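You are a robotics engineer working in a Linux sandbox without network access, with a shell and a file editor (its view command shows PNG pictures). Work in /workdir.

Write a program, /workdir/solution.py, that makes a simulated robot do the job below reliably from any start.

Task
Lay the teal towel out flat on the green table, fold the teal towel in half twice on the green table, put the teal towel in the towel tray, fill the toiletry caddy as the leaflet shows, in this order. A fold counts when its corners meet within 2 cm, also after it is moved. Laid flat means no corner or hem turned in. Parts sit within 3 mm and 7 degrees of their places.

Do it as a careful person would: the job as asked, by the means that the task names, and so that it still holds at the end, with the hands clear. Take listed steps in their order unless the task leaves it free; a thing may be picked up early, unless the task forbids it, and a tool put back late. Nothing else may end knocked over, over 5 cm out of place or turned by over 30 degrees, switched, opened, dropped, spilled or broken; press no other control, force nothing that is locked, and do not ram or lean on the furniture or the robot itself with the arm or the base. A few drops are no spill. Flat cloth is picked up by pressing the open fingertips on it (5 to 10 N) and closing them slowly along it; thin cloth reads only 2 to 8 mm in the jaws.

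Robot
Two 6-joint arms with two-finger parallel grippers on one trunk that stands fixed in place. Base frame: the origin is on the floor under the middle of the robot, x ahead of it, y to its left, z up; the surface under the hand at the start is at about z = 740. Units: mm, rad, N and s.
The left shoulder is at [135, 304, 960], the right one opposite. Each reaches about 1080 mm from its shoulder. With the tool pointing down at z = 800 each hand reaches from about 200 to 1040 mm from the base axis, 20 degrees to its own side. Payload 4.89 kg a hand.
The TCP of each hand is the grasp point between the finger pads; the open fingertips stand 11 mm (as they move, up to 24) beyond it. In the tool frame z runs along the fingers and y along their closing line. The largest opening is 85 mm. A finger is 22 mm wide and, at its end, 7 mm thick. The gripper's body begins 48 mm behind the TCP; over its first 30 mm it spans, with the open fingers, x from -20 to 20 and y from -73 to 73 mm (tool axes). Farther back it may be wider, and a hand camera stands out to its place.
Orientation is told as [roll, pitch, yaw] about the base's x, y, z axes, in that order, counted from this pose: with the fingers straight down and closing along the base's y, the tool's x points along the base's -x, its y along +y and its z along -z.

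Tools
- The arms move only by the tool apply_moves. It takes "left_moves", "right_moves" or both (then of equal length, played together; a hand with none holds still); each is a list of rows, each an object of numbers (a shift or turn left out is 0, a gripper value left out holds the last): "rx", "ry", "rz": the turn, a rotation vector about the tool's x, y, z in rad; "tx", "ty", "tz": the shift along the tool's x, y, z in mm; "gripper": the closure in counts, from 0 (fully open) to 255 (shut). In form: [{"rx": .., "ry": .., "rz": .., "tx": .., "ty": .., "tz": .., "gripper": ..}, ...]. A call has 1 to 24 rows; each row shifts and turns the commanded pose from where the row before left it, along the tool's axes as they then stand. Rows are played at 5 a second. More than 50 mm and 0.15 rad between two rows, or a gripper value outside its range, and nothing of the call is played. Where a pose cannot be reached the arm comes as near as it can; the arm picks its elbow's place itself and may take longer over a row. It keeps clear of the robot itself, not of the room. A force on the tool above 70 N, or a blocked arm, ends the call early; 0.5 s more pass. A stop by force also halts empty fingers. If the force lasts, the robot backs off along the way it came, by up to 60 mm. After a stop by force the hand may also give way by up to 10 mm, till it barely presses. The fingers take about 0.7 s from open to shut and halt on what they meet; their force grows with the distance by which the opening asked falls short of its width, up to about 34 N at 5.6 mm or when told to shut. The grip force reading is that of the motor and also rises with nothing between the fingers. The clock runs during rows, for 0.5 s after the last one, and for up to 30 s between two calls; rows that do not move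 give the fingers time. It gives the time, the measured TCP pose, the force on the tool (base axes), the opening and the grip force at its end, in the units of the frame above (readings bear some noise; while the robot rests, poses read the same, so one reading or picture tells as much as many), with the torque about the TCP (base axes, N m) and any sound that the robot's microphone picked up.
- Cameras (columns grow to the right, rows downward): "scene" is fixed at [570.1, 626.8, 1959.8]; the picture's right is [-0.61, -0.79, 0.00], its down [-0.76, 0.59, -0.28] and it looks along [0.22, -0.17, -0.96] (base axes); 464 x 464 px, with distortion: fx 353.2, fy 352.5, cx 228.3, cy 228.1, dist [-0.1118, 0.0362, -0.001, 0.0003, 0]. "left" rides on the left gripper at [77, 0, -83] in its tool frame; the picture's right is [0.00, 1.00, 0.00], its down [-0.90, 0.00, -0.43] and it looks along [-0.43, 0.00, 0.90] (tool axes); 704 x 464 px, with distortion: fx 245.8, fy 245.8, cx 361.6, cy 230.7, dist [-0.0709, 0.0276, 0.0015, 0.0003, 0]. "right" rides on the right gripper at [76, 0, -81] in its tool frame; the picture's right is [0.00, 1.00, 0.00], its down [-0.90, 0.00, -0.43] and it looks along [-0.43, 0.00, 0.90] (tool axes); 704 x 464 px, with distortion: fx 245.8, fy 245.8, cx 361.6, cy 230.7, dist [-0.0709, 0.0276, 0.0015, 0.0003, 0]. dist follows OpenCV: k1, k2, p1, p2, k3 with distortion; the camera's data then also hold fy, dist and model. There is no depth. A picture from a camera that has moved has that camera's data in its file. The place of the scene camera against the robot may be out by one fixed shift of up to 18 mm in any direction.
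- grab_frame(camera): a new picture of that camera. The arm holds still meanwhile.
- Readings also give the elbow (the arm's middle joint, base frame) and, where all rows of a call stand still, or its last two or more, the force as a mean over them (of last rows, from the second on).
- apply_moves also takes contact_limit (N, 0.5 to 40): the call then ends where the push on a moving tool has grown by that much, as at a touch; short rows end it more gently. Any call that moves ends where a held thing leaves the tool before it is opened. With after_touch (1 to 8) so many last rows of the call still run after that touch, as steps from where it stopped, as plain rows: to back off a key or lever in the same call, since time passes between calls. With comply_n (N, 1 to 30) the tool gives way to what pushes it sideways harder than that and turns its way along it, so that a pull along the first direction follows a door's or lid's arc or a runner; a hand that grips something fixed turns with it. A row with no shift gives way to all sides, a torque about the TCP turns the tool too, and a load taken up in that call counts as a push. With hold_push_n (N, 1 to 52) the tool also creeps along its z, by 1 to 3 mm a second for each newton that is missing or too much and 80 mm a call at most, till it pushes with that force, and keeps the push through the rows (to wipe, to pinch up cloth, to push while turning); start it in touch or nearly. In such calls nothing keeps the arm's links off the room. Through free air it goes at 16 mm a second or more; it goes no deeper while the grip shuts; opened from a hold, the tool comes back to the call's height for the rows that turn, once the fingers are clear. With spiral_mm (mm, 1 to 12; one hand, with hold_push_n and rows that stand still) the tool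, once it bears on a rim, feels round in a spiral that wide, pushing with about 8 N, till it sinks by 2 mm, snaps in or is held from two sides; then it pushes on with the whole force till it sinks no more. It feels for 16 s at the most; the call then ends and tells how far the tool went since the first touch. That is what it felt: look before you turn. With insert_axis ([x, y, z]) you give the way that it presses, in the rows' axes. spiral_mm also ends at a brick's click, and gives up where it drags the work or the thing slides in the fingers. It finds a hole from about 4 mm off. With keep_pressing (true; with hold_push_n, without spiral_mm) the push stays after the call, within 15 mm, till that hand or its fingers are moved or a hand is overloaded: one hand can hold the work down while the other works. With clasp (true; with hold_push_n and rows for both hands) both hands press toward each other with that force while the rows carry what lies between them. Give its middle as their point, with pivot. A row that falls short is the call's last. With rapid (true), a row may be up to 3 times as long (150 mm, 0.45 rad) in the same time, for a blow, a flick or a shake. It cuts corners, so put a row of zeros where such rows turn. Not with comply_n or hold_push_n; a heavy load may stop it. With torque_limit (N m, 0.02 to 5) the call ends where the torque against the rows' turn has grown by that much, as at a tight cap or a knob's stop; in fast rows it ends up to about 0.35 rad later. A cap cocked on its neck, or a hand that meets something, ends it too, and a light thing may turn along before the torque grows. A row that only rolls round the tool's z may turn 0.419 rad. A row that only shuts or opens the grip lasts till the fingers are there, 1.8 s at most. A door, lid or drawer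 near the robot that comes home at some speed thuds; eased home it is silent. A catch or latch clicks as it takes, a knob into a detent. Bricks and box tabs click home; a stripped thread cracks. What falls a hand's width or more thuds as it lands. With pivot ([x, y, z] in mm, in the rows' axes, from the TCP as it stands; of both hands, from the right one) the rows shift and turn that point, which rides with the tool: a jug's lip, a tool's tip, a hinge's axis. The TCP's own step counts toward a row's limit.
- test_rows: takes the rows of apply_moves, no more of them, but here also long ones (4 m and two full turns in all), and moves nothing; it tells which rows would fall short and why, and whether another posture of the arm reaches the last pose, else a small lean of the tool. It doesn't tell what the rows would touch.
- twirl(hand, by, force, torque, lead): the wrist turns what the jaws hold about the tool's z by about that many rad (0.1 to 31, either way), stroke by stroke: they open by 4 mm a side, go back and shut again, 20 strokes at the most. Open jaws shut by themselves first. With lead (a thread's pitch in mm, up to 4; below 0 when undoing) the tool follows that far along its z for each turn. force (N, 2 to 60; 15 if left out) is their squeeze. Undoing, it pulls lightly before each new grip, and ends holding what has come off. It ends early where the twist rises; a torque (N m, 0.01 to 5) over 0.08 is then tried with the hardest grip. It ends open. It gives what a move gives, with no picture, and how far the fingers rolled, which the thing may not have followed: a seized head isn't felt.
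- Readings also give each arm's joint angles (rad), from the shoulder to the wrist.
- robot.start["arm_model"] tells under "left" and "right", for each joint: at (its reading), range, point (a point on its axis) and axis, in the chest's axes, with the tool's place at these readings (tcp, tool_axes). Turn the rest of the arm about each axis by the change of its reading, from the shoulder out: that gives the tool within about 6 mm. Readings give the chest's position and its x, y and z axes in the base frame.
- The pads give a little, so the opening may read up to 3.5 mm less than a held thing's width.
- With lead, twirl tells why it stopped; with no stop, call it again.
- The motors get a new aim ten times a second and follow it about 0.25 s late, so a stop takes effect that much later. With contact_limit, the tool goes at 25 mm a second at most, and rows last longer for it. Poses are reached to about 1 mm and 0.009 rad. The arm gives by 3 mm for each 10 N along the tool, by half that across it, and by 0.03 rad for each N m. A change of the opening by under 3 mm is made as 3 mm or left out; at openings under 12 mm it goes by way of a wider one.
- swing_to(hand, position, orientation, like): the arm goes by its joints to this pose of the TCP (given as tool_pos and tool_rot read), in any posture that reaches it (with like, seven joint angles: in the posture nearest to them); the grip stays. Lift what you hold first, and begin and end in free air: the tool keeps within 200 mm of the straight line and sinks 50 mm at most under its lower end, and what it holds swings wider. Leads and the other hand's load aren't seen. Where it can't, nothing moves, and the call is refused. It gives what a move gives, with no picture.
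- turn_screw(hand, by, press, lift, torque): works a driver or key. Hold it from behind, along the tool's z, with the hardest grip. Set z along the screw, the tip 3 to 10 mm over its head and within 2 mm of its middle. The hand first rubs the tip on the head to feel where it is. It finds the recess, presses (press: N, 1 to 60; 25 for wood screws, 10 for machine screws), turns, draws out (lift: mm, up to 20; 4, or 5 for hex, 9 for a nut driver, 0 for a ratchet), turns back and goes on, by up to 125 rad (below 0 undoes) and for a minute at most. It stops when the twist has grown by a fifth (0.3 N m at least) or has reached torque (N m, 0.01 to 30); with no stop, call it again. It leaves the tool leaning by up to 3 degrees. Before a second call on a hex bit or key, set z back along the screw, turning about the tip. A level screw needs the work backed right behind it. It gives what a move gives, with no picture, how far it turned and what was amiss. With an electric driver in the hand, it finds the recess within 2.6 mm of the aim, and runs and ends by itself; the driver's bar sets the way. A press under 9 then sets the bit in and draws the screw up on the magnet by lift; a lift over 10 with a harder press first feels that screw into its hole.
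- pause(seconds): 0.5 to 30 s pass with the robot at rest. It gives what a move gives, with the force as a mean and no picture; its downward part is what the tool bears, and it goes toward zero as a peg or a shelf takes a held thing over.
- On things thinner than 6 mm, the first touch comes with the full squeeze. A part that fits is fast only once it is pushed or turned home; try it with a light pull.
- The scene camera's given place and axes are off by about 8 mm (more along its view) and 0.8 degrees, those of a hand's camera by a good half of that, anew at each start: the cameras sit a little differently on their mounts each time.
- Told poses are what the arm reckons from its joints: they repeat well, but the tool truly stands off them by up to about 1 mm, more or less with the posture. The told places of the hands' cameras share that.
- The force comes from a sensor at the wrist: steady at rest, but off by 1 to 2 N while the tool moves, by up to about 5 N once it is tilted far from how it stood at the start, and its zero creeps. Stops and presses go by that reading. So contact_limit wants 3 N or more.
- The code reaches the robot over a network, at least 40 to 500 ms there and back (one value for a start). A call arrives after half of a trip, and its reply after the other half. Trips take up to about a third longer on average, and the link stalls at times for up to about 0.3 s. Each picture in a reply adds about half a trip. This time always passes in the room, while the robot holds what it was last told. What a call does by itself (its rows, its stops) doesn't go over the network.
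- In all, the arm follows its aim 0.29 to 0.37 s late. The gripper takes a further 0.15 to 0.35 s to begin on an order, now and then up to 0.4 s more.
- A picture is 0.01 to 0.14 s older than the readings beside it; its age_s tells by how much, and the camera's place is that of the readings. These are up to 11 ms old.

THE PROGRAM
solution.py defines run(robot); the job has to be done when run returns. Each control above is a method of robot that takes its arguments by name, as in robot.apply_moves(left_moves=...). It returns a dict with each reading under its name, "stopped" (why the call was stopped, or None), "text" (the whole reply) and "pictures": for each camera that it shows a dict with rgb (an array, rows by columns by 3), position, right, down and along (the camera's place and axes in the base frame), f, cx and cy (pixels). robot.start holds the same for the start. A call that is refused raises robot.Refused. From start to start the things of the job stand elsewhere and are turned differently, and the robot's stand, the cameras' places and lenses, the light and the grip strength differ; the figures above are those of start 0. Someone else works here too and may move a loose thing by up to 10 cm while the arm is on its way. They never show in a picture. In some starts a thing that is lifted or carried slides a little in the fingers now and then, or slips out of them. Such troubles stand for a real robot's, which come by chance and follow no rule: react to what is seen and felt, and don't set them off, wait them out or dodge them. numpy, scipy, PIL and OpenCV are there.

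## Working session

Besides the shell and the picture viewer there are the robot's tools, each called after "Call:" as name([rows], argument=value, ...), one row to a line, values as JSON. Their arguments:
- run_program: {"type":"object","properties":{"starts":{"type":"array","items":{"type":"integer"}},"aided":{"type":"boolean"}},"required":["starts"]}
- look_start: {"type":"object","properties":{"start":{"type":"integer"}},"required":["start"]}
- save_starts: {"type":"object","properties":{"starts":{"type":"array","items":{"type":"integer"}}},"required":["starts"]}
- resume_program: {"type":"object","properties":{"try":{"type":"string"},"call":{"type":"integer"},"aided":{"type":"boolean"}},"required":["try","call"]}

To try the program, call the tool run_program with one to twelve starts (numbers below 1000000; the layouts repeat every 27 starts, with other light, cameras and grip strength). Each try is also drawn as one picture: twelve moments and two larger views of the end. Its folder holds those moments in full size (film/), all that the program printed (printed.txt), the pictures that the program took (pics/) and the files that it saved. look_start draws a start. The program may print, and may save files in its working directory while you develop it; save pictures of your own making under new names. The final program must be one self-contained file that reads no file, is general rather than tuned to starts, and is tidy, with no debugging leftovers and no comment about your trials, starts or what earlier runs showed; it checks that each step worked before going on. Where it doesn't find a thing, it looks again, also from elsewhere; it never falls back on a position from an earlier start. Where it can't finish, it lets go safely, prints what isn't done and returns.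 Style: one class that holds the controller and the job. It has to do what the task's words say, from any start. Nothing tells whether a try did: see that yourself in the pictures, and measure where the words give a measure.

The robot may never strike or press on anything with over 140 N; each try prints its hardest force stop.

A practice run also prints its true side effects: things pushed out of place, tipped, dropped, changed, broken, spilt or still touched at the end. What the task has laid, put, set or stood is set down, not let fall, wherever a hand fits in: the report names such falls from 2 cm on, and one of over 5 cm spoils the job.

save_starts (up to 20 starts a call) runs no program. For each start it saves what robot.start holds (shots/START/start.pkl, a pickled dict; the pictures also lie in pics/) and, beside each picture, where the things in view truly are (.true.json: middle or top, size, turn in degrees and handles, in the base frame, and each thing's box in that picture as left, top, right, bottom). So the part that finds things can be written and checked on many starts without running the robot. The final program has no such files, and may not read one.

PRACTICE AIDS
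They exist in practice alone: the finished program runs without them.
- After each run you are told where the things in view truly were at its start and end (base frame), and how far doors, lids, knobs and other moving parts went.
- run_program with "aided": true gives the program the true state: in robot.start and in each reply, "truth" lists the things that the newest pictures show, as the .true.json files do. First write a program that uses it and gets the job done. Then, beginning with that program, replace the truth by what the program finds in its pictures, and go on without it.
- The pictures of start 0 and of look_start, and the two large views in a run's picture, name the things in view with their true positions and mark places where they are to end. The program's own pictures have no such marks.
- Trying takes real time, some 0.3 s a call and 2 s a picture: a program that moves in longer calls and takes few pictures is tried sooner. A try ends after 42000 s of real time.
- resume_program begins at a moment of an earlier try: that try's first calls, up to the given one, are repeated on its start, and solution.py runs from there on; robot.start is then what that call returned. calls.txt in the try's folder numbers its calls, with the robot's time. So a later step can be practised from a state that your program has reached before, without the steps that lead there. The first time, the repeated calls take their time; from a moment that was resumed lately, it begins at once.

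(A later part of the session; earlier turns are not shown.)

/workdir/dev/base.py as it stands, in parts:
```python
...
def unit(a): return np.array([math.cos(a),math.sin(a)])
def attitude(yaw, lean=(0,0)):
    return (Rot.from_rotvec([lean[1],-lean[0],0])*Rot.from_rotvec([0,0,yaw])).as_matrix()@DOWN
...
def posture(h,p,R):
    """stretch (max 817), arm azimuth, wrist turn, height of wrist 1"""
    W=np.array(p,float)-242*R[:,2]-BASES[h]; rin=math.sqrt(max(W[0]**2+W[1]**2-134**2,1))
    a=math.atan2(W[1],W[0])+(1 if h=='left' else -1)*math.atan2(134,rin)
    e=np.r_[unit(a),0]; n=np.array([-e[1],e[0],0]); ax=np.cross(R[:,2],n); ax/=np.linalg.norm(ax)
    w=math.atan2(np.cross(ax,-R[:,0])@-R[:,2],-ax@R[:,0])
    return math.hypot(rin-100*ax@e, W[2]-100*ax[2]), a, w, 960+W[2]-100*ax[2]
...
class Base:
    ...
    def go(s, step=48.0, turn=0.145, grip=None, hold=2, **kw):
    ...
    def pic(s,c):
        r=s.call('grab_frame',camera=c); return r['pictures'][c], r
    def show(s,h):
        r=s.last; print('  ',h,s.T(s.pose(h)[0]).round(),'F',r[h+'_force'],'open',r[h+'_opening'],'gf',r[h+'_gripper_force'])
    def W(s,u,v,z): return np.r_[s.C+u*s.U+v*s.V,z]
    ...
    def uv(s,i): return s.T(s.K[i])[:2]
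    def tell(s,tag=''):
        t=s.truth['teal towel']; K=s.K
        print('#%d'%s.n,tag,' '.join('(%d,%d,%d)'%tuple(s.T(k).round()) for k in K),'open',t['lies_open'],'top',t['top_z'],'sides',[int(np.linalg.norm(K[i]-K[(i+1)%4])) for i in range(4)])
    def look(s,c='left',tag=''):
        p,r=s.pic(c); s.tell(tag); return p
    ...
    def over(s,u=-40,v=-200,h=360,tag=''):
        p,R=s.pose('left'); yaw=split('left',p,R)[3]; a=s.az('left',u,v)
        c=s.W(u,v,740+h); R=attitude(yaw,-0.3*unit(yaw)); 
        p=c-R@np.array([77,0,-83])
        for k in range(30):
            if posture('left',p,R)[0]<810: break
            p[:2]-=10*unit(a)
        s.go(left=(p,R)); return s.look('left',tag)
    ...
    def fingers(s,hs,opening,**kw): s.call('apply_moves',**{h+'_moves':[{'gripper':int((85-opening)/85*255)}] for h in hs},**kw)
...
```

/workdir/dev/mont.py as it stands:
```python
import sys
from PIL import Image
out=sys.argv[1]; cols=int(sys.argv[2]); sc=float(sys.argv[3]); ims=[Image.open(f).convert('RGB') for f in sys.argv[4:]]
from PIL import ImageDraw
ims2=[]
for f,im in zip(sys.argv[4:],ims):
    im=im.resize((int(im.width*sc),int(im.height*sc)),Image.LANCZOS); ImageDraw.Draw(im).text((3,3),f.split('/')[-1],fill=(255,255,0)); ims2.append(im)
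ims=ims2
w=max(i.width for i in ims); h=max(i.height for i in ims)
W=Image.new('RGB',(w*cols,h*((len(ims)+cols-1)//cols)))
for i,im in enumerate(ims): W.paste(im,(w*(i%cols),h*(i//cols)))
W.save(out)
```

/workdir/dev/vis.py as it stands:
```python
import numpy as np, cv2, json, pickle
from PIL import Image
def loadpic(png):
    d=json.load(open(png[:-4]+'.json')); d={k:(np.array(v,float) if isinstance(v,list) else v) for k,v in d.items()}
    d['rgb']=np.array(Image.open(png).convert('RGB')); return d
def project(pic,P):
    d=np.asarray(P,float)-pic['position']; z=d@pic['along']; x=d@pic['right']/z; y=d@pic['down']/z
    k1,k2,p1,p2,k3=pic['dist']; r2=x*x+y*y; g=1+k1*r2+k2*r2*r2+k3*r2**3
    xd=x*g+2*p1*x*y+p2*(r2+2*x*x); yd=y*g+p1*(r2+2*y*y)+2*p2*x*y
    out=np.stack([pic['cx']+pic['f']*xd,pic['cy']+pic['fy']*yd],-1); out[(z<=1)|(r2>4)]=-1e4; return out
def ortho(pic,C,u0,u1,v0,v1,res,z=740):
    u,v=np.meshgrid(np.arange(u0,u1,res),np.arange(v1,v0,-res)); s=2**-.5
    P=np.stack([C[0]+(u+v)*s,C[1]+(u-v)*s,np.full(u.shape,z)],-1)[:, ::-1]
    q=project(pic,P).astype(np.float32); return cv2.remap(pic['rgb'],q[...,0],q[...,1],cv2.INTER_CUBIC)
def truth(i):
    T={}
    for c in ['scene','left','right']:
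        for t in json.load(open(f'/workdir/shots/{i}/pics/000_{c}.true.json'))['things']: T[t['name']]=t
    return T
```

```bash
cd /workdir; cat dev/e5.py; echo ------------; cat dev/e13.py; echo -----; cat dev/e14.py; echo ----; cat dev/e15.py; ls runs/019_start0 runs/019_start0/pics; cat runs/019_start0/printed.txt
```

```text
def run(robot):
    b=Base(robot); b.tell()
    yl=split('left',*b.pose('left'))[3]
    b.go(left=b.tip('left',-70,-260,1260,yl),step=20,hold=5); b.tell()
    u,v,z=b.T(b.K[0])
    R=lambda u,v,z,t=0:b.top('right',u,v,z,off=0.05,tmin=t)
    b.go(right=R(u-50,v+7,z+30,1.15),grip=60); b.look('right')
    b.go(right=R(u+22,v-3,z+8,1.15),step=20); b.look('right')
    b.fingers(['right'],0); b.show('right'); b.look('right','grasped')
    ur,ul=-150,115
    def both(v,z,t=0): return dict(left=b.tip('left',ul,v,z,yl),right=R(ur,v,z,t))
    b.both([dict(left=b.tip('left',20,-230,1230,yl),right=R(-140,-230,1080,1.0)),both(-150,1190,0.9),both(-80,1190,0.8)],step=30,hold=4)
    b.show('left'); b.show('right'); b.look('scene','hang')
    b.both([both(-80,1150,.8),both(-120,1090,.6),both(-400,810,0.4),both(-470,790,.4)],step=30)
    b.look('scene','down')
    b.release(['left','right'],up=100)
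    b.go(right=R(-420,-200,1060,0.5),left=b.tip('left',50,-300,950,yl))
    b.over(u=0,v=-250,tag='laid')
    i,j=sorted([1,2],key=lambda i:b.uv(i)[0]); (u0,v0),(u1,v1)=b.uv(i),b.uv(j)
    L=lambda u,v,z,t=0:b.top('left',u,v,z,off=-0.1,tmin=t)
    b.pinch({'right':R(u0+13,v0-13,741),'left':L(u1-13,v1-13,741)})
    b.look('left','pinched')
    def both(v,z,t=0): return dict(left=L(ul+7,v,z),right=R(ur,v,z,t))
    b.both([both(-120,820),both(-300,1050),both(-450,1100),both(-450,1000)],step=35,hold=3)
    b.look('scene','hang2')
    b.both([both(-400,900),both(-250,800),both(20,770),both(30,746)],step=30); b.tell('down')
    b.release(['left','right'],up=100)
    b.go(right=R(-420,-200,1060,0.5),left=L(50,-100,950))
    b.over(u=0,v=-170,tag='laid2')
------------
def project(pic,P):
    d=np.asarray(P,float)-pic['position']; z=d@pic['along']; x=d@pic['right']/z; y=d@pic['down']/z
    k1,k2,p1,p2,k3=pic['dist']; r2=x*x+y*y; g=1+k1*r2+k2*r2*r2+k3*r2**3
    xd=x*g+2*p1*x*y+p2*(r2+2*x*x); yd=y*g+p1*(r2+2*y*y)+2*p2*x*y
    out=np.stack([pic['cx']+pic['f']*xd,pic['cy']+pic['fy']*yd],-1); out[(z<=1)|(r2>4)]=-1e4; return out
def span(b,pic,u,z0,z1):
    im=cv2.GaussianBlur(pic['rgb'].astype(np.float32),(0,0),0.8)+4; t=np.log(im[...,2]/im[...,0]); v=np.arange(-430,50,0.5); out=[]
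    for z,k in ((z0,0),(z1,-1)):
        q=project(pic,np.array([b.W(u,x,z) for x in v])).astype(np.float32)
        m=cv2.remap(t,q[None,:,0],q[None,:,1],cv2.INTER_LINEAR)[0]>0.42
        out.append(v[m][k] if m.any() else np.nan)
    return out

def Rq(b,u,v,z,back=0.0,t=0):
    hd=b.az('right',u,v)+0.08
    return b.tip('right',u,v,z,hd+math.pi+back,tmin=t,toward=hd,lim=813)
def Lq(b,u,v,z,back=0.0,t=0): return b.tip('left',u,v,z,math.pi/4+math.pi+back,tmin=t,toward=math.pi/4+back-math.pi/2)
def lay(b,ur,w,v0,ell,S,lt,zend,bottom,zs):
    pair=lambda l,r,z:dict(left=Lq(b,*l,741+z),right=Rq(b,*r,741+z,0,.2))
    both=lambda v,z:pair((ur+w,v),(ur,v),z)
    b.both([both(v0-10,ell),both(v0+40,ell-30),both(v0+25+S,lt)],step=25,hold=2); b.tell('half')
    tl,tr=bottom()
    at=lambda x,z:pair(tl+[0,S-x],tr+[0,S-x],z)
    k=(zend-24)
    b.both([at(-15,lt-10+k/2),at(.35*lt,.88*lt+k/2),at(.68*lt,.63*lt+k*.7),at(.865*lt,.3*lt+zend*.55),at(.96*lt,zend)],step=20)
    l=b.look('left','arc'); r=b.pic('right')[0]
    print('   span L',span(b,l,tl[0]+8,*zs),'R',span(b,r,tr[0]-4,*zs))
    b.show('left'); b.show('right')
    b.fingers(['left','right'],45); b.tell('open')
    b.go(**{h:(b.pose(h)[0]+[0,0,90],None) for h in ('left','right')},step=25,hold=0); b.tell('up')
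def fold1(b):
    sr=b.uv(0)+[16,10]; sl=b.uv(3)+[-16,10]
    b.pinch({'right':Rq(b,*sr,741),'left':Lq(b,*sl,741)},opening=35); b.tell('pinched')
    ur=-183; w=np.linalg.norm(sl-sr)-1; d=33; ell=410-d; S=199; v0=-265
    both=lambda v,z:dict(left=Lq(b,ur+w,v,741+z),right=Rq(b,ur,v,741+z,0,.3))
    b.both([dict(right=Rq(b,*(sr+[0,30]),820),left=Lq(b,*(sl+[0,30]),820)),both(v0+20,ell-70),both(v0-30,ell+25)],step=35,hold=4); b.tell('hang')
    lay(b,ur,w,v0,ell,S,S-d+3,24,lambda:(b.uv(2)+[-16,0],b.uv(1)+[14,0]),(745,752))
    print('ERR left',(b.uv(3)-b.uv(2)).round(),'right',(b.uv(0)-b.uv(1)).round())
def fold2(b):
    k=(b.uv(0)+b.uv(1))/2; sl=k+[12,17]; sr=k+[12,172]
    b.go(left=Lq(b,*sl,920,math.pi/2,.22),right=Rq(b,*sr,920,math.pi/2-.1,.22),hold=0)
    b.pinch({'left':Lq(b,*sl,748,math.pi/2,.22),'right':Rq(b,*sr,750,math.pi/2-.1,.22)},opening=40,above=0)
    b.look('right','pinched'); b.pic('left'); print(split('right',*b.pose('right')))
    if min(b.last['left_opening'],b.last['right_opening'])<5: return False
    w=np.linalg.norm(sl-sr)-2; ur=-150; v0=-310; d=33; ell=295-d; S=145
    def turned(f,r,z,t=.3):
        a=f*math.pi/2; l=r+w*np.array([math.sin(a),-math.cos(a)])
        return dict(left=Lq(b,*l,741+z,math.pi/2-a,.22*(1-f)),right=Rq(b,*r,741+z,(math.pi/2-.1)*(1-f),t))
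    b.both([turned(0,sr+[30,0],70)],step=20); b.show('left'); b.show('right'); b.tell('lifted')
    b.both([turned(.1,np.array([-110,-150]),200),turned(.4,np.array([-110,-230]),ell+35),turned(1,np.array([ur,v0-30]),ell+35)],step=30,hold=4); b.look('scene','hang'); b.show('left'); b.show('right')
    def bottom():
        k=(b.uv(2)+b.uv(3))/2; return k+[-17,0],k+[-17-w,0]
    lay(b,ur,w,v0,ell,S,S-d,36,bottom,(750,758))
    return True
def run(robot):
    b=Base(robot); b.tell()
    fold1(b)
    b.go(right=b.Rt(-300,-100,950,0.2))
    b.over(u=-40,v=-160,h=280,tag='fold1')
    if not fold2(b): return
    b.go(right=b.Rt(-300,-100,950,0.2))
    b.over(u=-60,v=-260,h=220,tag='fold2')
-----
def project(pic,P):
    d=np.asarray(P,float)-pic['position']; z=d@pic['along']; x=d@pic['right']/z; y=d@pic['down']/z
    k1,k2,p1,p2,k3=pic['dist']; r2=x*x+y*y; g=1+k1*r2+k2*r2*r2+k3*r2**3
    xd=x*g+2*p1*x*y+p2*(r2+2*x*x); yd=y*g+p1*(r2+2*y*y)+2*p2*x*y
    out=np.stack([pic['cx']+pic['f']*xd,pic['cy']+pic['fy']*yd],-1); out[(z<=1)|(r2>4)]=-1e4; return out
def span(b,pic,u,z0,z1):
    im=cv2.GaussianBlur(pic['rgb'].astype(np.float32),(0,0),0.8)+4; t=np.log(im[...,2]/im[...,0]); v=np.arange(-430,50,0.5); out=[]
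    for z,k in ((z0,0),(z1,-1)):
        q=project(pic,np.array([b.W(u,x,z) for x in v])).astype(np.float32)
        m=cv2.remap(t,q[None,:,0],q[None,:,1],cv2.INTER_LINEAR)[0]>0.42
        out.append(v[m][k] if m.any() else np.nan)
    return out

def Rq(b,u,v,z,back=0.0,t=0):
    hd=b.az('right',u,v)+0.08
    return b.tip('right',u,v,z,hd+math.pi+back,tmin=t,toward=hd,lim=813)
def Lq(b,u,v,z,back=0.0,t=0): return b.tip('left',u,v,z,math.pi/4+math.pi+back,tmin=t,toward=math.pi/4+back-math.pi/2)
def lay(b,ur,w,v0,ell,S,lt,zend,bottom,zs,drag=0):
    pair=lambda l,r,z:dict(left=Lq(b,*l,741+z),right=Rq(b,*r,741+z,0,.2))
    both=lambda v,z:pair((ur+w,v),(ur,v),z)
    b.both([both(v0-10-drag,ell+5),both(v0+40,ell-30)],step=25,hold=2); b.tell('touch')
    b.both([both(v0+25+S,lt)],step=25,hold=2); b.look('left','half'); b.pic('right')
    tl,tr=bottom()
    at=lambda x,z:pair(tl+[0,S-x],tr+[0,S-x],z)
    k=(zend-24)
    b.both([at(-15,lt-10+k/2),at(.35*lt,.88*lt+k/2),at(.68*lt,.63*lt+k*.7)],step=20); b.look('left','mid'); b.pic('right')
    b.both([at(.865*lt,.3*lt+zend*.55),at(.96*lt,zend)],step=20)
    l=b.look('left','arc'); r=b.pic('right')[0]
    print('   span L',span(b,l,tl[0]+8,*zs),'R',span(b,r,tr[0]-4,*zs))
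    b.show('left'); b.show('right')
    b.fingers(['left','right'],45); b.tell('open')
    b.go(**{h:(b.pose(h)[0]+[0,0,90],None) for h in ('left','right')},step=25,hold=0); b.tell('up')
def fold1(b):
    sr=b.uv(0)+[16,10]; sl=b.uv(3)+[-16,10]
    b.pinch({'right':Rq(b,*sr,741),'left':Lq(b,*sl,741)},opening=35); b.tell('pinched')
    ur=-183; w=np.linalg.norm(sl-sr)-1; d=33; ell=410-d; S=196; v0=-265
    both=lambda v,z:dict(left=Lq(b,ur+w,v,741+z),right=Rq(b,ur,v,741+z,0,.3))
    b.both([dict(right=Rq(b,*(sr+[0,30]),820),left=Lq(b,*(sl+[0,30]),820)),both(v0+20,ell-70),both(v0-30,ell+25)],step=35,hold=4); b.tell('hang')
    lay(b,ur,w,v0,ell,S,S-d+6,24,lambda:(b.uv(2)+[-16+6,0],b.uv(1)+[14+6,0]),(745,752))
    print('ERR left',(b.uv(3)-b.uv(2)).round(),'right',(b.uv(0)-b.uv(1)).round())
def fold2(b):
    k=(b.uv(0)+b.uv(1))/2; sl=k+[12,17]; sr=k+[12,172]
    b.go(left=Lq(b,*sl,920,math.pi/2,.22),right=Rq(b,*sr,920,math.pi/2-.1,.22),hold=0)
    b.pinch({'left':Lq(b,*sl,748,math.pi/2,.22),'right':Rq(b,*sr,750,math.pi/2-.1,.22)},opening=40,above=0)
    b.look('right','pinched'); b.pic('left'); print(split('right',*b.pose('right')))
    if min(b.last['left_opening'],b.last['right_opening'])<5: return False
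    w=np.linalg.norm(sl-sr)-2; ur=-150; v0=-310; d=33; ell=270; S=145
    def turned(f,r,z,t=.3):
        a=f*math.pi/2; l=r+w*np.array([math.sin(a),-math.cos(a)])
        return dict(left=Lq(b,*l,741+z,math.pi/2-a,.22*(1-f)),right=Rq(b,*r,741+z,(math.pi/2-.1)*(1-f),t))
    b.both([turned(0,sr+[30,0],70)],step=20); b.show('left'); b.show('right'); b.tell('lifted')
    b.both([turned(.1,np.array([-110,-150]),200),turned(.4,np.array([-110,-230]),ell+35),turned(1,np.array([ur,v0-110]),ell+25)],step=30,hold=4); b.look('scene','hang'); b.show('left'); b.show('right')
    def bottom():
        k=(b.uv(2)+b.uv(3))/2; return k+[-17,0],k+[-17-w,0]
    lay(b,ur,w,v0,ell,S,S-d,36,bottom,(750,758),80)
    return True
def run(robot):
    b=Base(robot); b.tell()
    fold1(b)
    b.go(right=b.Rt(-300,-100,950,0.2))
    b.over(u=-40,v=-160,h=280,tag='fold1')
    if not fold2(b): return
    b.go(right=b.Rt(-300,-100,950,0.2))
    b.over(u=-60,v=-260,h=220,tag='fold2')

    k=np.mean([b.uv(i) for i in range(4)],0); c=k+[-95,55]; dv=-455-k[1]
    b.go(left=Lq(b,*c,820),grip=150,hold=0); b.go(left=Lq(b,*c,772),step=25,hold=1)
    b.go(left=Lq(b,*c,740),step=4,contact_limit=3.5,hold=0); b.show('left')
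    b.go(left=(b.pose('left')[0]+np.r_[dv*b.V,0],None),step=12,hold_push_n=3); b.show('left'); b.tell('slid')
    b.go(left=(b.pose('left')[0]+[0,0,70],None),step=25,hold=0)
    b.over(u=-60,v=-400,h=220,tag='overhang')
----
def project(pic,P):
    d=np.asarray(P,float)-pic['position']; z=d@pic['along']; x=d@pic['right']/z; y=d@pic['down']/z
    k1,k2,p1,p2,k3=pic['dist']; r2=x*x+y*y; g=1+k1*r2+k2*r2*r2+k3*r2**3
    xd=x*g+2*p1*x*y+p2*(r2+2*x*x); yd=y*g+p1*(r2+2*y*y)+2*p2*x*y
    out=np.stack([pic['cx']+pic['f']*xd,pic['cy']+pic['fy']*yd],-1); out[(z<=1)|(r2>4)]=-1e4; return out
def span(b,pic,u,z0,z1):
    im=cv2.GaussianBlur(pic['rgb'].astype(np.float32),(0,0),0.8)+4; t=np.log(im[...,2]/im[...,0]); v=np.arange(-430,50,0.5); out=[]
    for z,k in ((z0,0),(z1,-1)):
        q=project(pic,np.array([b.W(u,x,z) for x in v])).astype(np.float32)
        m=cv2.remap(t,q[None,:,0],q[None,:,1],cv2.INTER_LINEAR)[0]>0.42
        out.append(v[m][k] if m.any() else np.nan)
    return out

def Rq(b,u,v,z,back=0.0,t=0):
    hd=b.az('right',u,v)+0.08
    return b.tip('right',u,v,z,hd+math.pi+back,tmin=t,toward=hd,lim=813)
def Lq(b,u,v,z,back=0.0,t=0): return b.tip('left',u,v,z,math.pi/4+math.pi+back,tmin=t,toward=math.pi/4+back-math.pi/2)

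def run(robot):
    b=Base(robot); b.tell()
    w=153; ur=-150; ell=270
    both=lambda v,z,dz=0:dict(left=Lq(b,ur+w,v,741+z),right=Rq(b,ur,v,741+z+dz,0,.2))
    def st(tag,*pts,step=25):
        b.both([both(*p) for p in pts],step=step,hold=2); k=[b.T(x) for x in b.K]
        print('%-8s hand v %d z %d | inner v %d z %d | outer v %d z %d | offset %d'%(tag,pts[-1][0],pts[-1][1],k[2][1],k[2][2],k[3][1],k[3][2],k[3][1]-k[2][1]))
    st('a',(-390,ell+5)); st('a',(-370,ell-3)); st('a',(-350,ell-10)); st('a',(-330,ell-17)); b.pic('left'); st('a',(-300,ell-25)); st('a',(-270,ell-32)); b.pic('left')
    st('a',(-200,ell-100)); st('e drag',(-130,ell-100)); st('e drag',(-60,ell-100)); b.pic('left')
    st('up',(-130,ell+25),step=40)
    st('c',(-150,ell+5),(-200,ell-30)); st('c',(-330,115)); b.pic('left')
    st('up',(-330,ell+25),(-450,ell+25),step=40)
    st('b',(-450,ell-50)); st('b',(-370,ell-60)); st('b',(-300,ell-80)); st('b',(-190,115)); b.pic('left')
runs/019_start0:
calls.txt
film
film.png
pics
printed.txt
solution.py

runs/019_start0/pics:
146_scene.json
146_scene.png
152_left.json
152_left.png
154_left.json
154_left.png
155_right.json
155_right.png
157_left.json
157_left.png
158_right.json
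158_right.png
161_left.json
161_left.png
162_right.json
162_right.png
164_left.json
164_left.png
168_left.json
168_left.png
#1  (20,-448,759) (18,-456,741) (17,-454,736) (13,-443,734) open 0.27 top 766.0 sides [19, 5, 11, 26]
   left [ -75. -439.  762.] F [-0.7, -4.1, 3.6] open 10.8 gf 33.9
#6 clamped (17,-450,759) (12,-457,739) (9,-455,734) (8,-447,733) open 0.27 top 773.0 sides [22, 6, 7, 27]
   left [ -75. -370.  939.] F [-0.3, -4.5, 0.8] open 10.3 gf 34.4
#8 lifted (-19,-407,898) (-26,-416,896) (-37,-416,889) (-60,-407,879) open 0.16 top 949.0 sides [12, 13, 26, 45]
   hull [[-170.0, -313.0, 815.0], [21.0, -307.0, 829.0], [-26.0, -416.0, 895.0], [-134.0, -416.0, 901.0]] [ -76. -342.  877.]
[ 369.81684656 -187.38329701]
tip [ 317.89008499 -201.96449836]
#11 over tray (371,-267,914) (363,-261,901) (349,-242,895) (348,-199,878) open 0.15 top 956.0 sides [16, 24, 45, 79]
   hull [[395.0, -94.0, 810.0], [486.0, -195.0, 847.0], [371.0, -267.0, 913.0], [322.0, -145.0, 917.0]] [ 407. -178.  879.]
#14 half down (343,-272,813) (339,-269,798) (322,-242,791) (329,-216,774) open 0.17 top 858.0 sides [15, 32, 31, 70]
   hull [[407.0, -97.0, 750.0], [465.0, -252.0, 749.0], [342.0, -272.0, 813.0], [298.0, -150.0, 808.0]] [ 390. -184.  790.]
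#17 down (310,-299,781) (298,-291,755) (291,-279,754) (308,-279,749) open 0.23 top 807.0 sides [29, 14, 17, 37]
   left [ 299. -207.  796.] F [-1.0, -2.1, 0.9] open 9.2 gf 33.7
   hull [[392.0, -89.0, 749.0], [450.0, -263.0, 757.0], [298.0, -291.0, 755.0], [264.0, -134.0, 753.0]] [ 356. -195.  766.]
#18 open (308,-297,766) (298,-293,756) (291,-280,753) (308,-279,749) open 0.23 top 806.0 sides [14, 14, 16, 24]
#19 out (310,-298,767) (299,-296,759) (292,-282,751) (308,-281,749) open 0.24 top 799.0 sides [13, 17, 16, 24]
#21 tray (310,-298,767) (299,-296,759) (292,-282,751) (308,-281,749) open 0.24 top 799.0 sides [13, 17, 16, 24]
   hull [[392.0, -89.0, 749.0], [451.0, -263.0, 757.0], [299.0, -296.0, 759.0], [265.0, -128.0, 750.0]] [ 356. -194.  764.]
```

View /workdir/start0/pics/000_scene.png

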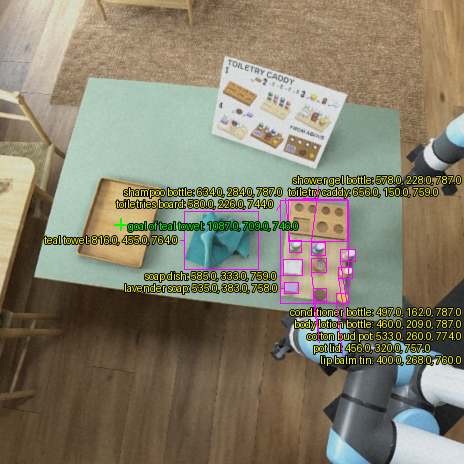

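```bash
cd /workdir; python3 -c "
import json
d=json.load(open('shots/0/pics/000_scene.true.json'))
for k in d:
    if k!='things': print(k,d[k])
for t in d['things']: print(t)
"
```

```text
time_s 0.0
{'name': 'teal towel', 'centre': [816.0, 455.0, 764.0], 'corners': [[929.0, 456.0, 743.0], [836.0, 606.0, 746.0], [707.0, 436.0, 759.0], [774.0, 332.0, 749.0]], 'top_z': 808.0, 'own_corners': [[929.0, 456.0, 743.0], [792.0, 402.0, 742.0], [774.0, 332.0, 749.0], [836.0, 606.0, 746.0]], 'lies_open': 0.26, 'box': [184, 211, 258, 269]}
{'name': 'green table', 'top': [958.0, 315.0, 740.0], 'size': [1280.0, 830.0], 'yaw': -135.0}
{'name': 'towel tray inside', 'top': [1087.0, 709.0, 746.0], 'size': [228.0, 288.0], 'yaw': -140.0}
{'name': 'toiletry caddy', 'centre': [656.0, 150.0, 759.0], 'size': [200.0, 122.0, 20.0], 'yaw': -135.0, 'tilt': 0, 'foot_top_z': [749.0, 769.0], 'box': [288, 199, 347, 241]}
{'name': 'shampoo bottle', 'centre': [634.0, 284.0, 787.0], 'size': [30.0, 30.0, 77.0], 'yaw': -135.0, 'tilt': 0, 'foot_top_z': [749.0, 826.0], 'box': [289, 240, 301, 252]}
{'name': 'conditioner bottle', 'centre': [497.0, 162.0, 787.0], 'size': [30.0, 30.0, 77.0], 'yaw': -158.0, 'tilt': 0, 'foot_top_z': [749.0, 826.0], 'box': [340, 249, 355, 261]}
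{'name': 'shower gel bottle', 'centre': [578.0, 228.0, 787.0], 'size': [30.0, 30.0, 77.0], 'yaw': -135.0, 'tilt': 0, 'foot_top_z': [749.0, 826.0], 'box': [311, 242, 325, 255]}
{'name': 'body lotion bottle', 'centre': [460.0, 209.0, 787.0], 'size': [30.0, 30.0, 77.0], 'yaw': -175.0, 'tilt': 0, 'foot_top_z': [749.0, 826.0], 'box': [338, 267, 352, 278]}
{'name': 'soap dish', 'centre': [585.0, 333.0, 759.0], 'size': [58.0, 46.0, 20.0], 'yaw': -135.0, 'tilt': 0, 'foot_top_z': [749.0, 769.0], 'box': [283, 259, 302, 275]}
{'name': 'lavender soap', 'centre': [535.0, 383.0, 758.0], 'size': [44.0, 32.0, 19.0], 'yaw': -135.0, 'tilt': 0, 'foot_top_z': [749.0, 768.0], 'box': [284, 282, 298, 293]}
{'name': 'cotton bud pot', 'centre': [533.0, 260.0, 774.0], 'size': [40.0, 40.0, 50.0], 'yaw': -112.0, 'tilt': 0, 'foot_top_z': [749.0, 799.0], 'box': [311, 258, 326, 272]}
{'name': 'pot lid', 'centre': [456.0, 320.0, 757.0], 'size': [42.0, 42.0, 17.0], 'yaw': -138.0, 'tilt': 0, 'foot_top_z': [749.0, 766.0], 'box': [313, 288, 326, 301]}
{'name': 'lip balm tin', 'centre': [400.0, 268.0, 760.0], 'size': [34.0, 34.0, 23.0], 'yaw': -82.0, 'tilt': 0, 'foot_top_z': [749.0, 772.0], 'box': [336, 293, 348, 303]}
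{'name': 'toiletries board', 'centre': [580.0, 226.0, 744.0], 'size': [220.0, 345.0, 9.0], 'yaw': -135.0, 'tilt': 0, 'foot_top_z': [740.0, 749.0], 'box': [280, 200, 348, 303]}
```

```bash
cd /workdir; cat runs/018_start0/printed.txt | tail -25; ls runs/018_start0/pics | grep png; python3 dev/mont.py pics/a.png 3 0.6 $(ls runs/018_start0/pics/*.png | tail -9)
```

```text
#11 open (13,-354,791) (17,-379,755) (17,-379,749) (13,-369,743) open 0.26 top 791.0 sides [44, 6, 12, 50]
#12 up (18,-369,763) (18,-380,754) (17,-379,748) (13,-369,743) open 0.26 top 769.0 sides [13, 6, 11, 20]
#15 fold2 (18,-369,763) (18,-380,754) (17,-379,748) (13,-369,743) open 0.26 top 769.0 sides [13, 6, 11, 20]
   left [ -78. -314.  779.] F [-1.1, 0.0, 2.3] open 34.7 gf 0.0
   left [ -78. -394.  778.] F [0.9, -1.1, 3.2] open 34.7 gf 0.1
#19 slid (20,-448,759) (18,-456,742) (17,-454,737) (14,-444,734) open 0.27 top 766.0 sides [18, 5, 10, 25]
#23 before (20,-448,759) (18,-456,741) (17,-454,736) (13,-443,734) open 0.27 top 766.0 sides [19, 5, 11, 26]
#25 at (20,-448,759) (18,-456,741) (17,-454,736) (13,-443,734) open 0.27 top 766.0 sides [19, 5, 11, 26]
   left [   1. -442.  762.] F [0.1, -3.8, 1.2] open 84.9 gf 0.1
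   left [   1. -442.  762.] F [0.3, -4.1, 3.1] open 10.8 gf 31.8
#27 clamped (18,-446,771) (15,-457,767) (6,-437,757) (4,-431,752) open 0.26 top 771.0 sides [12, 24, 8, 28]
   left [ -35. -381. 1040.] F [0.3, -3.8, 0.2] open 10.8 gf 30.4
#29 lifted (-18,-385,1050) (-21,-397,1046) (-30,-376,1035) (-32,-370,1030) open 0.12 top 1050.0 sides [12, 25, 8, 29]
hull [array([ -85., -307.,  893.]), array([  27., -332.,  956.]), array([ -47., -449.,  895.]), array([-128., -353.,  853.])] [ -64. -363.  951.]
[ 369.81684656 -187.38329701]
tip [ 321.35102586 -275.94437325]
#32 over tray (385,-250,1040) (373,-246,1037) (392,-235,1025) (399,-233,1021) open 0.12 top 1040.0 sides [12, 24, 8, 29]
hull [array([ 409., -128.,  847.]), array([ 460., -165.,  888.]), array([ 450., -283.,  945.]), array([ 319., -197.,  904.])] [ 406. -198.  942.]
#35 half down (366,-261,893) (354,-257,891) (371,-246,877) (377,-245,872) open 0.14 top 893.0 sides [12, 24, 8, 28]
#38 down (313,-301,808) (300,-298,809) (313,-290,790) (318,-290,783) open 0.2 top 809.0 sides [13, 24, 9, 28]
   left [ 310. -285.  796.] F [-0.6, -1.9, 1.6] open 10.3 gf 30.2
#39 open (315,-298,815) (297,-300,805) (305,-296,785) (314,-294,775) open 0.2 top 815.0 sides [20, 22, 13, 40]
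#40 out (289,-302,766) (278,-291,758) (277,-287,751) (286,-286,749) open 0.21 top 802.0 sides [17, 7, 8, 23]
#42 tray (289,-302,766) (278,-291,758) (277,-287,751) (286,-286,749) open 0.21 top 802.0 sides [17, 7, 8, 23]
hull [array([ 300., -190.,  754.]), array([ 434., -141.,  757.]), array([ 426., -326.,  752.]), array([ 278., -291.,  758.])] [ 370. -235.  766.]
122_scene.png
126_left.png
127_right.png
130_left.png
131_right.png
137_left.png
147_left.png
149_left.png
151_left.png
153_left.png
154_right.png
157_left.png
158_right.png
160_left.png
161_right.png
163_left.png
168_left.png
```

View /workdir/pics/a.png

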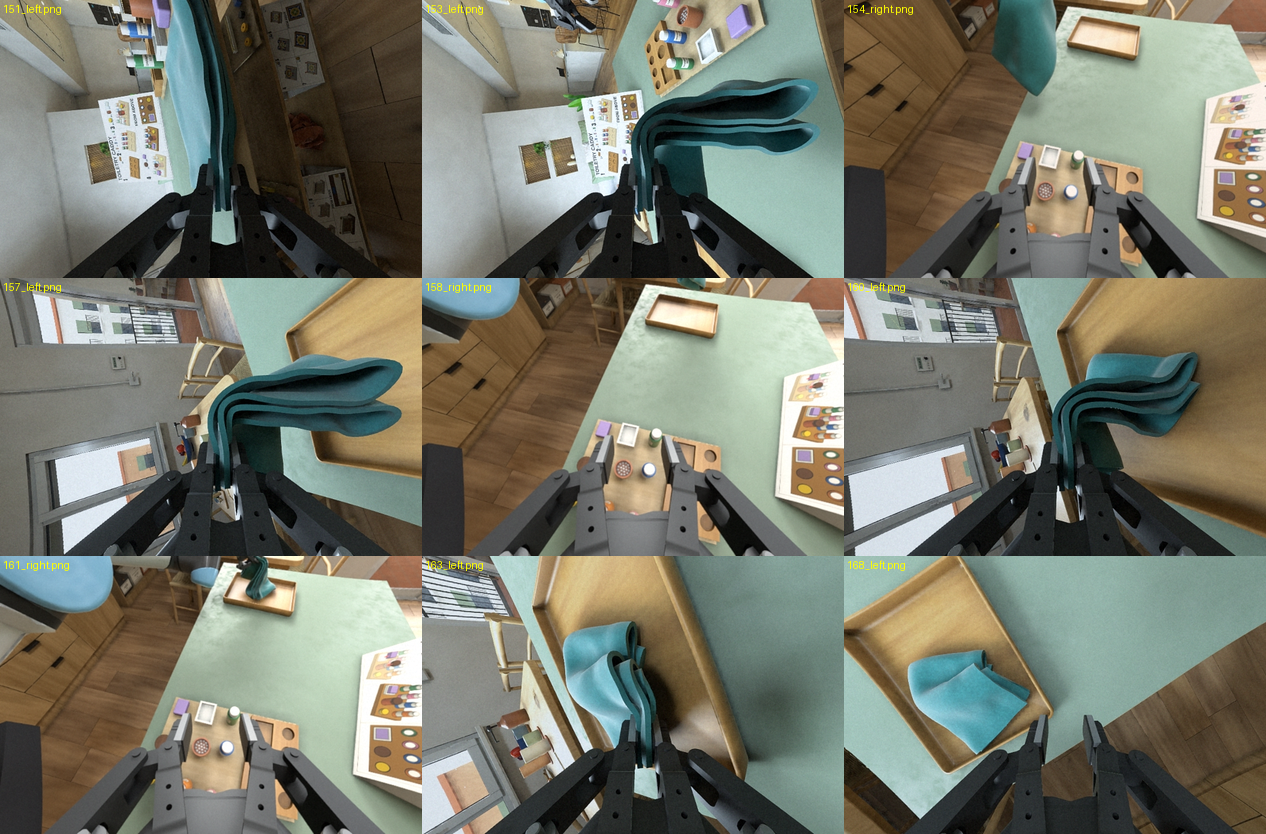

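```bash
cd /workdir; cat > dev/traytab.py <<'E'
import sys; sys.path.insert(0,'dev')
from vis import *
import math
for i in range(14):
    T=truth(i); C=np.array(T['green table']['top'][:2]); U=np.array([1,1])/2**.5; V=np.array([1,-1])/2**.5
    f=lambda p:np.array([(np.array(p[:2])-C)@U,(np.array(p[:2])-C)@V])
    t=T['towel tray inside']; c=f(t['top']); B=f([60,420]); d=c-B
    tau=(45-(t['yaw']+180)+90)%180-90
    print(i,'C',C,'tray',c.round(),'tau',tau,'dist',round(np.hypot(*d)),'az',round(math.degrees(math.atan2(d[1],d[0]))),'az-tau',round(math.degrees(math.atan2(d[1],d[0]))-tau), 'towel',f(T['teal towel']['centre']).round(), [f(k).round().tolist() for k in T['teal towel']['own_corners']])
E
python3 dev/traytab.py
```

```text
0 C [958. 315.] tray [ 370. -187.] tau 5.0 dist 1067 az 29 az-tau 24 towel [  -1. -199.] [[79.0, -120.0], [-56.0, -179.0], [-118.0, -142.0], [120.0, -292.0]]
1 C [993. 138.] tray [ 269. -199.] tau -24.0 dist 983 az 42 az-tau 66 towel [  -1. -199.] [[80.0, -121.0], [-56.0, -179.0], [-117.0, -141.0], [98.0, -280.0]]
2 C [1029.  103.] tray [ 303. -240.] tau 6.0 dist 1016 az 41 az-tau 35 towel [  -1. -199.] [[79.0, -120.0], [-56.0, -179.0], [-118.0, -142.0], [120.0, -292.0]]
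3 C [1029.  103.] tray [ 312. -180.] tau 24.0 dist 1062 az 43 az-tau 19 towel [  -2. -199.] [[79.0, -120.0], [-57.0, -178.0], [-118.0, -142.0], [120.0, -292.0]]
4 C [958. 315.] tray [ 334. -152.] tau -26.0 dist 1054 az 32 az-tau 58 towel [  -1. -199.] [[79.0, -120.0], [-56.0, -179.0], [-118.0, -142.0], [120.0, -292.0]]
5 C [1029.  103.] tray [ 288. -194.] tau 30.0 dist 1035 az 44 az-tau 14 towel [  -2. -199.] [[79.0, -120.0], [-57.0, -178.0], [-118.0, -142.0], [120.0, -292.0]]
6 C [1029.  103.] tray [ 298. -188.] tau 9.0 dist 1047 az 44 az-tau 35 towel [  -1. -199.] [[79.0, -120.0], [-56.0, -179.0], [-118.0, -142.0], [120.0, -292.0]]
7 C [958. 315.] tray [ 367. -221.] tau 0.0 dist 1048 az 28 az-tau 28 towel [  -1. -199.] [[79.0, -120.0], [-56.0, -179.0], [-118.0, -142.0], [120.0, -292.0]]
8 C [958. 315.] tray [ 358. -208.] tau 5.0 dist 1046 az 29 az-tau 24 towel [  -1. -199.] [[79.0, -120.0], [-56.0, -179.0], [-118.0, -142.0], [120.0, -292.0]]
9 C [993. 209.] tray [ 308. -209.] tau 2.0 dist 1015 az 36 az-tau 34 towel [  -1. -199.] [[79.0, -120.0], [-56.0, -179.0], [-117.0, -141.0], [120.0, -291.0]]
10 C [1029.  103.] tray [ 296. -228.] tau 10.0 dist 1018 az 42 az-tau 32 towel [  -2. -199.] [[79.0, -120.0], [-57.0, -178.0], [-118.0, -142.0], [120.0, -292.0]]
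11 C [958. 315.] tray [ 342. -189.] tau -22.0 dist 1042 az 30 az-tau 52 towel [  -1. -199.] [[80.0, -121.0], [-56.0, -179.0], [-118.0, -142.0], [120.0, -292.0]]
12 C [993. 138.] tray [ 312. -155.] tau 28.0 dist 1045 az 42 az-tau 14 towel [  -1. -199.] [[80.0, -121.0], [-56.0, -179.0], [-117.0, -141.0], [120.0, -291.0]]
13 C [958. 315.] tray [ 341. -202.] tau -5.0 dist 1034 az 29 az-tau 34 towel [  -1. -199.] [[79.0, -120.0], [-56.0, -179.0], [-118.0, -142.0], [120.0, -292.0]]
```

```bash
cd /workdir; cat > dev/e18.py <<'E'
def run(robot):
    b=Base(robot); b.tell()
    def H(u,v,z,hd,t,lim=814):
        a=math.pi/4-hd; R=attitude(a+math.pi/2,t*unit(a)); p=b.W(u,v,z)-23*R[:,2]
        st=posture('left',p,R)
        if st[0]>lim: print('   stretch',round(u),round(v),z,np.round(st,2))
        return p,R
    def hull():
        t=b.truth['teal towel']; print('   hull',[b.T(np.array(p)).round().tolist() for p in t['corners']],b.T(np.array(t['centre'])).round())
    k=np.mean([b.uv(i) for i in range(4)],0); hd=math.radians(142); e=unit(hd); tip=np.array([k[0]-38,-428])
    b.go(left=[H(*(tip-60*e),880,hd,1.05),H(*(tip-80*e),753,hd,1.05)],grip=0)
    b.go(left=H(*tip,751,hd,1.05),step=15); b.look('left','at')
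    b.fingers(['left'],0); b.show('left'); b.look('left','clamped')
    b.go(left=[H(*(tip+15*e),810,hd,1.05),H(*(tip+70*e),900,hd,1.1),H(*(tip+90*e),985,hd,1.2)],step=20,hold=4); b.show('left'); b.look('left','lifted'); b.pic('right'); hull()
    tr=b.T(np.array(b.truth['towel tray inside']['top']))[:2]; tau=math.radians(5); print(tr)
    hd=tau+math.radians(47); e=unit(hd); ex,ey=unit(tau),unit(tau+math.pi/2)
    tip=tr+(-114+16)*ex+(-144+20)*ey+45*e; print('tip',tip)
    h0=tau+math.radians(34)
    b.go(left=H(*(tip+140*e),975,h0,1.25),step=30,hold=4); b.look('left','over tray'); b.pic('right'); hull()
    b.go(left=[H(*(tip+140*e),915,h0,1.25)],step=10); b.look('left','touch'); hull()
    b.go(left=[H(*(tip+85*e),860,hd,1.15)],step=10); b.look('left','half down'); b.pic('right'); hull()
    b.go(left=[H(*(tip+35*e),805,hd,1.05),H(*tip,786,hd,1.0)],step=10); b.look('left','down'); b.show('left'); hull()
    b.fingers(['left'],28); b.tell('open')
    b.go(left=[H(*(tip-55*e),795,hd,1.0),H(*(tip-70*e),880,hd,.8)],step=12); b.tell('out')
    b.over(u=tr[0]-60,v=tr[1]-60,h=260,tag='tray'); hull()
E
cat dev/base.py dev/e18.py > solution.py
```

```text
(no output)
```

Call:
resume_program(try="018_start0", call=112, aided=true)

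```text
start 0: the program ran to its end; ended at 253 s after 23 calls; force stops 0; side effects: none; picture: runs/020_start0/film.png
truly, at the start (base frame, mm): teal towel middle [816.0, 455.0, 764.0], its own corners [[929.0, 456.0, 743.0], [792.0, 402.0, 742.0], [774.0, 332.0, 749.0], [836.0, 606.0, 746.0]], 26% lying open; green table top [958.0, 315.0, 740.0], turned -135.0 degrees; towel tray inside top [1087.0, 709.0, 746.0], turned -140.0 degrees; toiletry caddy middle [656.0, 150.0, 759.0], turned -135.0 degrees; shampoo bottle middle [634.0, 284.0, 787.0], turned -135.0 degrees; conditioner bottle middle [497.0, 162.0, 787.0], turned -158.0 degrees; shower gel bottle middle [578.0, 228.0, 787.0], turned -135.0 degrees; body lotion bottle middle [460.0, 209.0, 787.0], turned -175.0 degrees; soap dish middle [585.0, 333.0, 759.0], turned -135.0 degrees; lavender soap middle [535.0, 383.0, 758.0], turned -135.0 degrees; cotton bud pot middle [533.0, 260.0, 774.0], turned -112.0 degrees; pot lid middle [456.0, 320.0, 757.0], turned -138.0 degrees; lip balm tin middle [400.0, 268.0, 760.0], turned -82.0 degrees; toiletries board middle [580.0, 226.0, 744.0], turned -135.0 degrees
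truly, at the end (base frame, mm): teal towel middle [1049.0, 733.0, 760.0], its own corners [[929.0, 747.0, 768.0], [925.0, 734.0, 759.0], [927.0, 730.0, 754.0], [935.0, 737.0, 749.0]], 25% lying open; green table top [958.0, 315.0, 740.0], turned -135.0 degrees; towel tray inside top [1087.0, 709.0, 746.0], turned -140.0 degrees; toiletry caddy middle [656.0, 150.0, 759.0], turned -135.0 degrees; shampoo bottle middle [634.0, 284.0, 787.0], turned -135.0 degrees; conditioner bottle middle [497.0, 162.0, 787.0], turned -158.0 degrees; shower gel bottle middle [578.0, 228.0, 787.0], turned -135.0 degrees; body lotion bottle middle [460.0, 209.0, 787.0], turned -175.0 degrees; soap dish middle [585.0, 333.0, 759.0], turned -135.0 degrees; lavender soap middle [535.0, 383.0, 758.0], turned -135.0 degrees; cotton bud pot middle [533.0, 260.0, 774.0], turned -112.0 degrees; pot lid middle [456.0, 320.0, 757.0], turned -138.0 degrees; lip balm tin middle [400.0, 268.0, 760.0], turned -82.0 degrees; towel tray middle [1087.0, 709.0, 754.0], turned -140.0 degrees; toiletries board middle [580.0, 226.0, 744.0], turned -135.0 degrees
#1  (20,-448,759) (18,-456,741) (17,-454,736) (13,-443,734) open 0.27 top 766.0 sides [19, 5, 11, 26]
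#4 at (20,-448,759) (18,-456,741) (17,-454,736) (13,-443,734) open 0.27 top 766.0 sides [19, 5, 11, 26]
   left [  -6. -440.  762.] F [-0.1, -3.0, 2.3] open 10.3 gf 33.8
#6 clamped (18,-445,775) (13,-455,770) (-3,-441,760) (-4,-433,755) open 0.25 top 777.0 sides [12, 23, 9, 32]
   left [ -75. -385.  993.] F [0.5, -3.5, -0.5] open 9.9 gf 34.1
#8 lifted (-51,-390,1003) (-57,-400,997) (-73,-385,990) (-74,-377,986) open 0.13 top 1007.0 sides [12, 23, 9, 31]
   hull [[-14.0, -332.0, 936.0], [-13.0, -357.0, 923.0], [-133.0, -451.0, 877.0], [-161.0, -330.0, 807.0]] [-100. -362.  910.]
[ 369.81684656 -187.38329701]
tip [ 310.70184464 -283.99221845]
#11 over tray (371,-212,990) (361,-202,984) (379,-190,978) (387,-188,974) open 0.13 top 994.0 sides [15, 23, 9, 33]
   hull [[436.0, -102.0, 806.0], [467.0, -168.0, 855.0], [415.0, -258.0, 909.0], [322.0, -149.0, 836.0]] [ 407. -163.  899.]
#14 touch (372,-212,930) (362,-202,925) (380,-190,918) (388,-189,915) open 0.13 top 935.0 sides [14, 23, 8, 32]
   hull [[330.0, -113.0, 809.0], [453.0, -107.0, 749.0], [419.0, -257.0, 850.0], [398.0, -247.0, 848.0]] [ 411. -166.  841.]
#16 half down (348,-260,881) (337,-253,876) (351,-238,867) (358,-235,863) open 0.17 top 882.0 sides [14, 22, 8, 32]
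   hull [[454.0, -107.0, 752.0], [403.0, -290.0, 789.0], [337.0, -253.0, 876.0], [317.0, -122.0, 755.0]] [ 391. -194.  798.]
#19 down (298,-323,813) (286,-318,808) (299,-303,796) (305,-301,791) open 0.25 top 813.0 sides [13, 23, 8, 32]
   left [ 299. -300.  799.] F [-0.4, -4.1, 1.7] open 9.9 gf 34.3
   hull [[297.0, -126.0, 760.0], [439.0, -132.0, 763.0], [426.0, -325.0, 755.0], [286.0, -318.0, 808.0]] [ 361. -231.  766.]
#20 open (301,-321,817) (288,-319,806) (291,-314,798) (303,-305,786) open 0.25 top 817.0 sides [17, 10, 19, 35]
#21 out (285,-326,768) (273,-320,759) (272,-315,754) (282,-315,749) open 0.25 top 780.0 sides [16, 6, 11, 22]
#23 tray (285,-326,768) (273,-320,759) (272,-315,754) (282,-315,749) open 0.25 top 780.0 sides [16, 6, 11, 22]
   hull [[297.0, -124.0, 760.0], [439.0, -132.0, 761.0], [426.0, -325.0, 756.0], [273.0, -320.0, 759.0]] [ 360. -231.  760.]
```

```bash
cd /workdir; python3 dev/mont.py pics/a.png 3 0.6 $(ls runs/020_start0/pics/*.png | tail -9)
```

```text
(no output)
```

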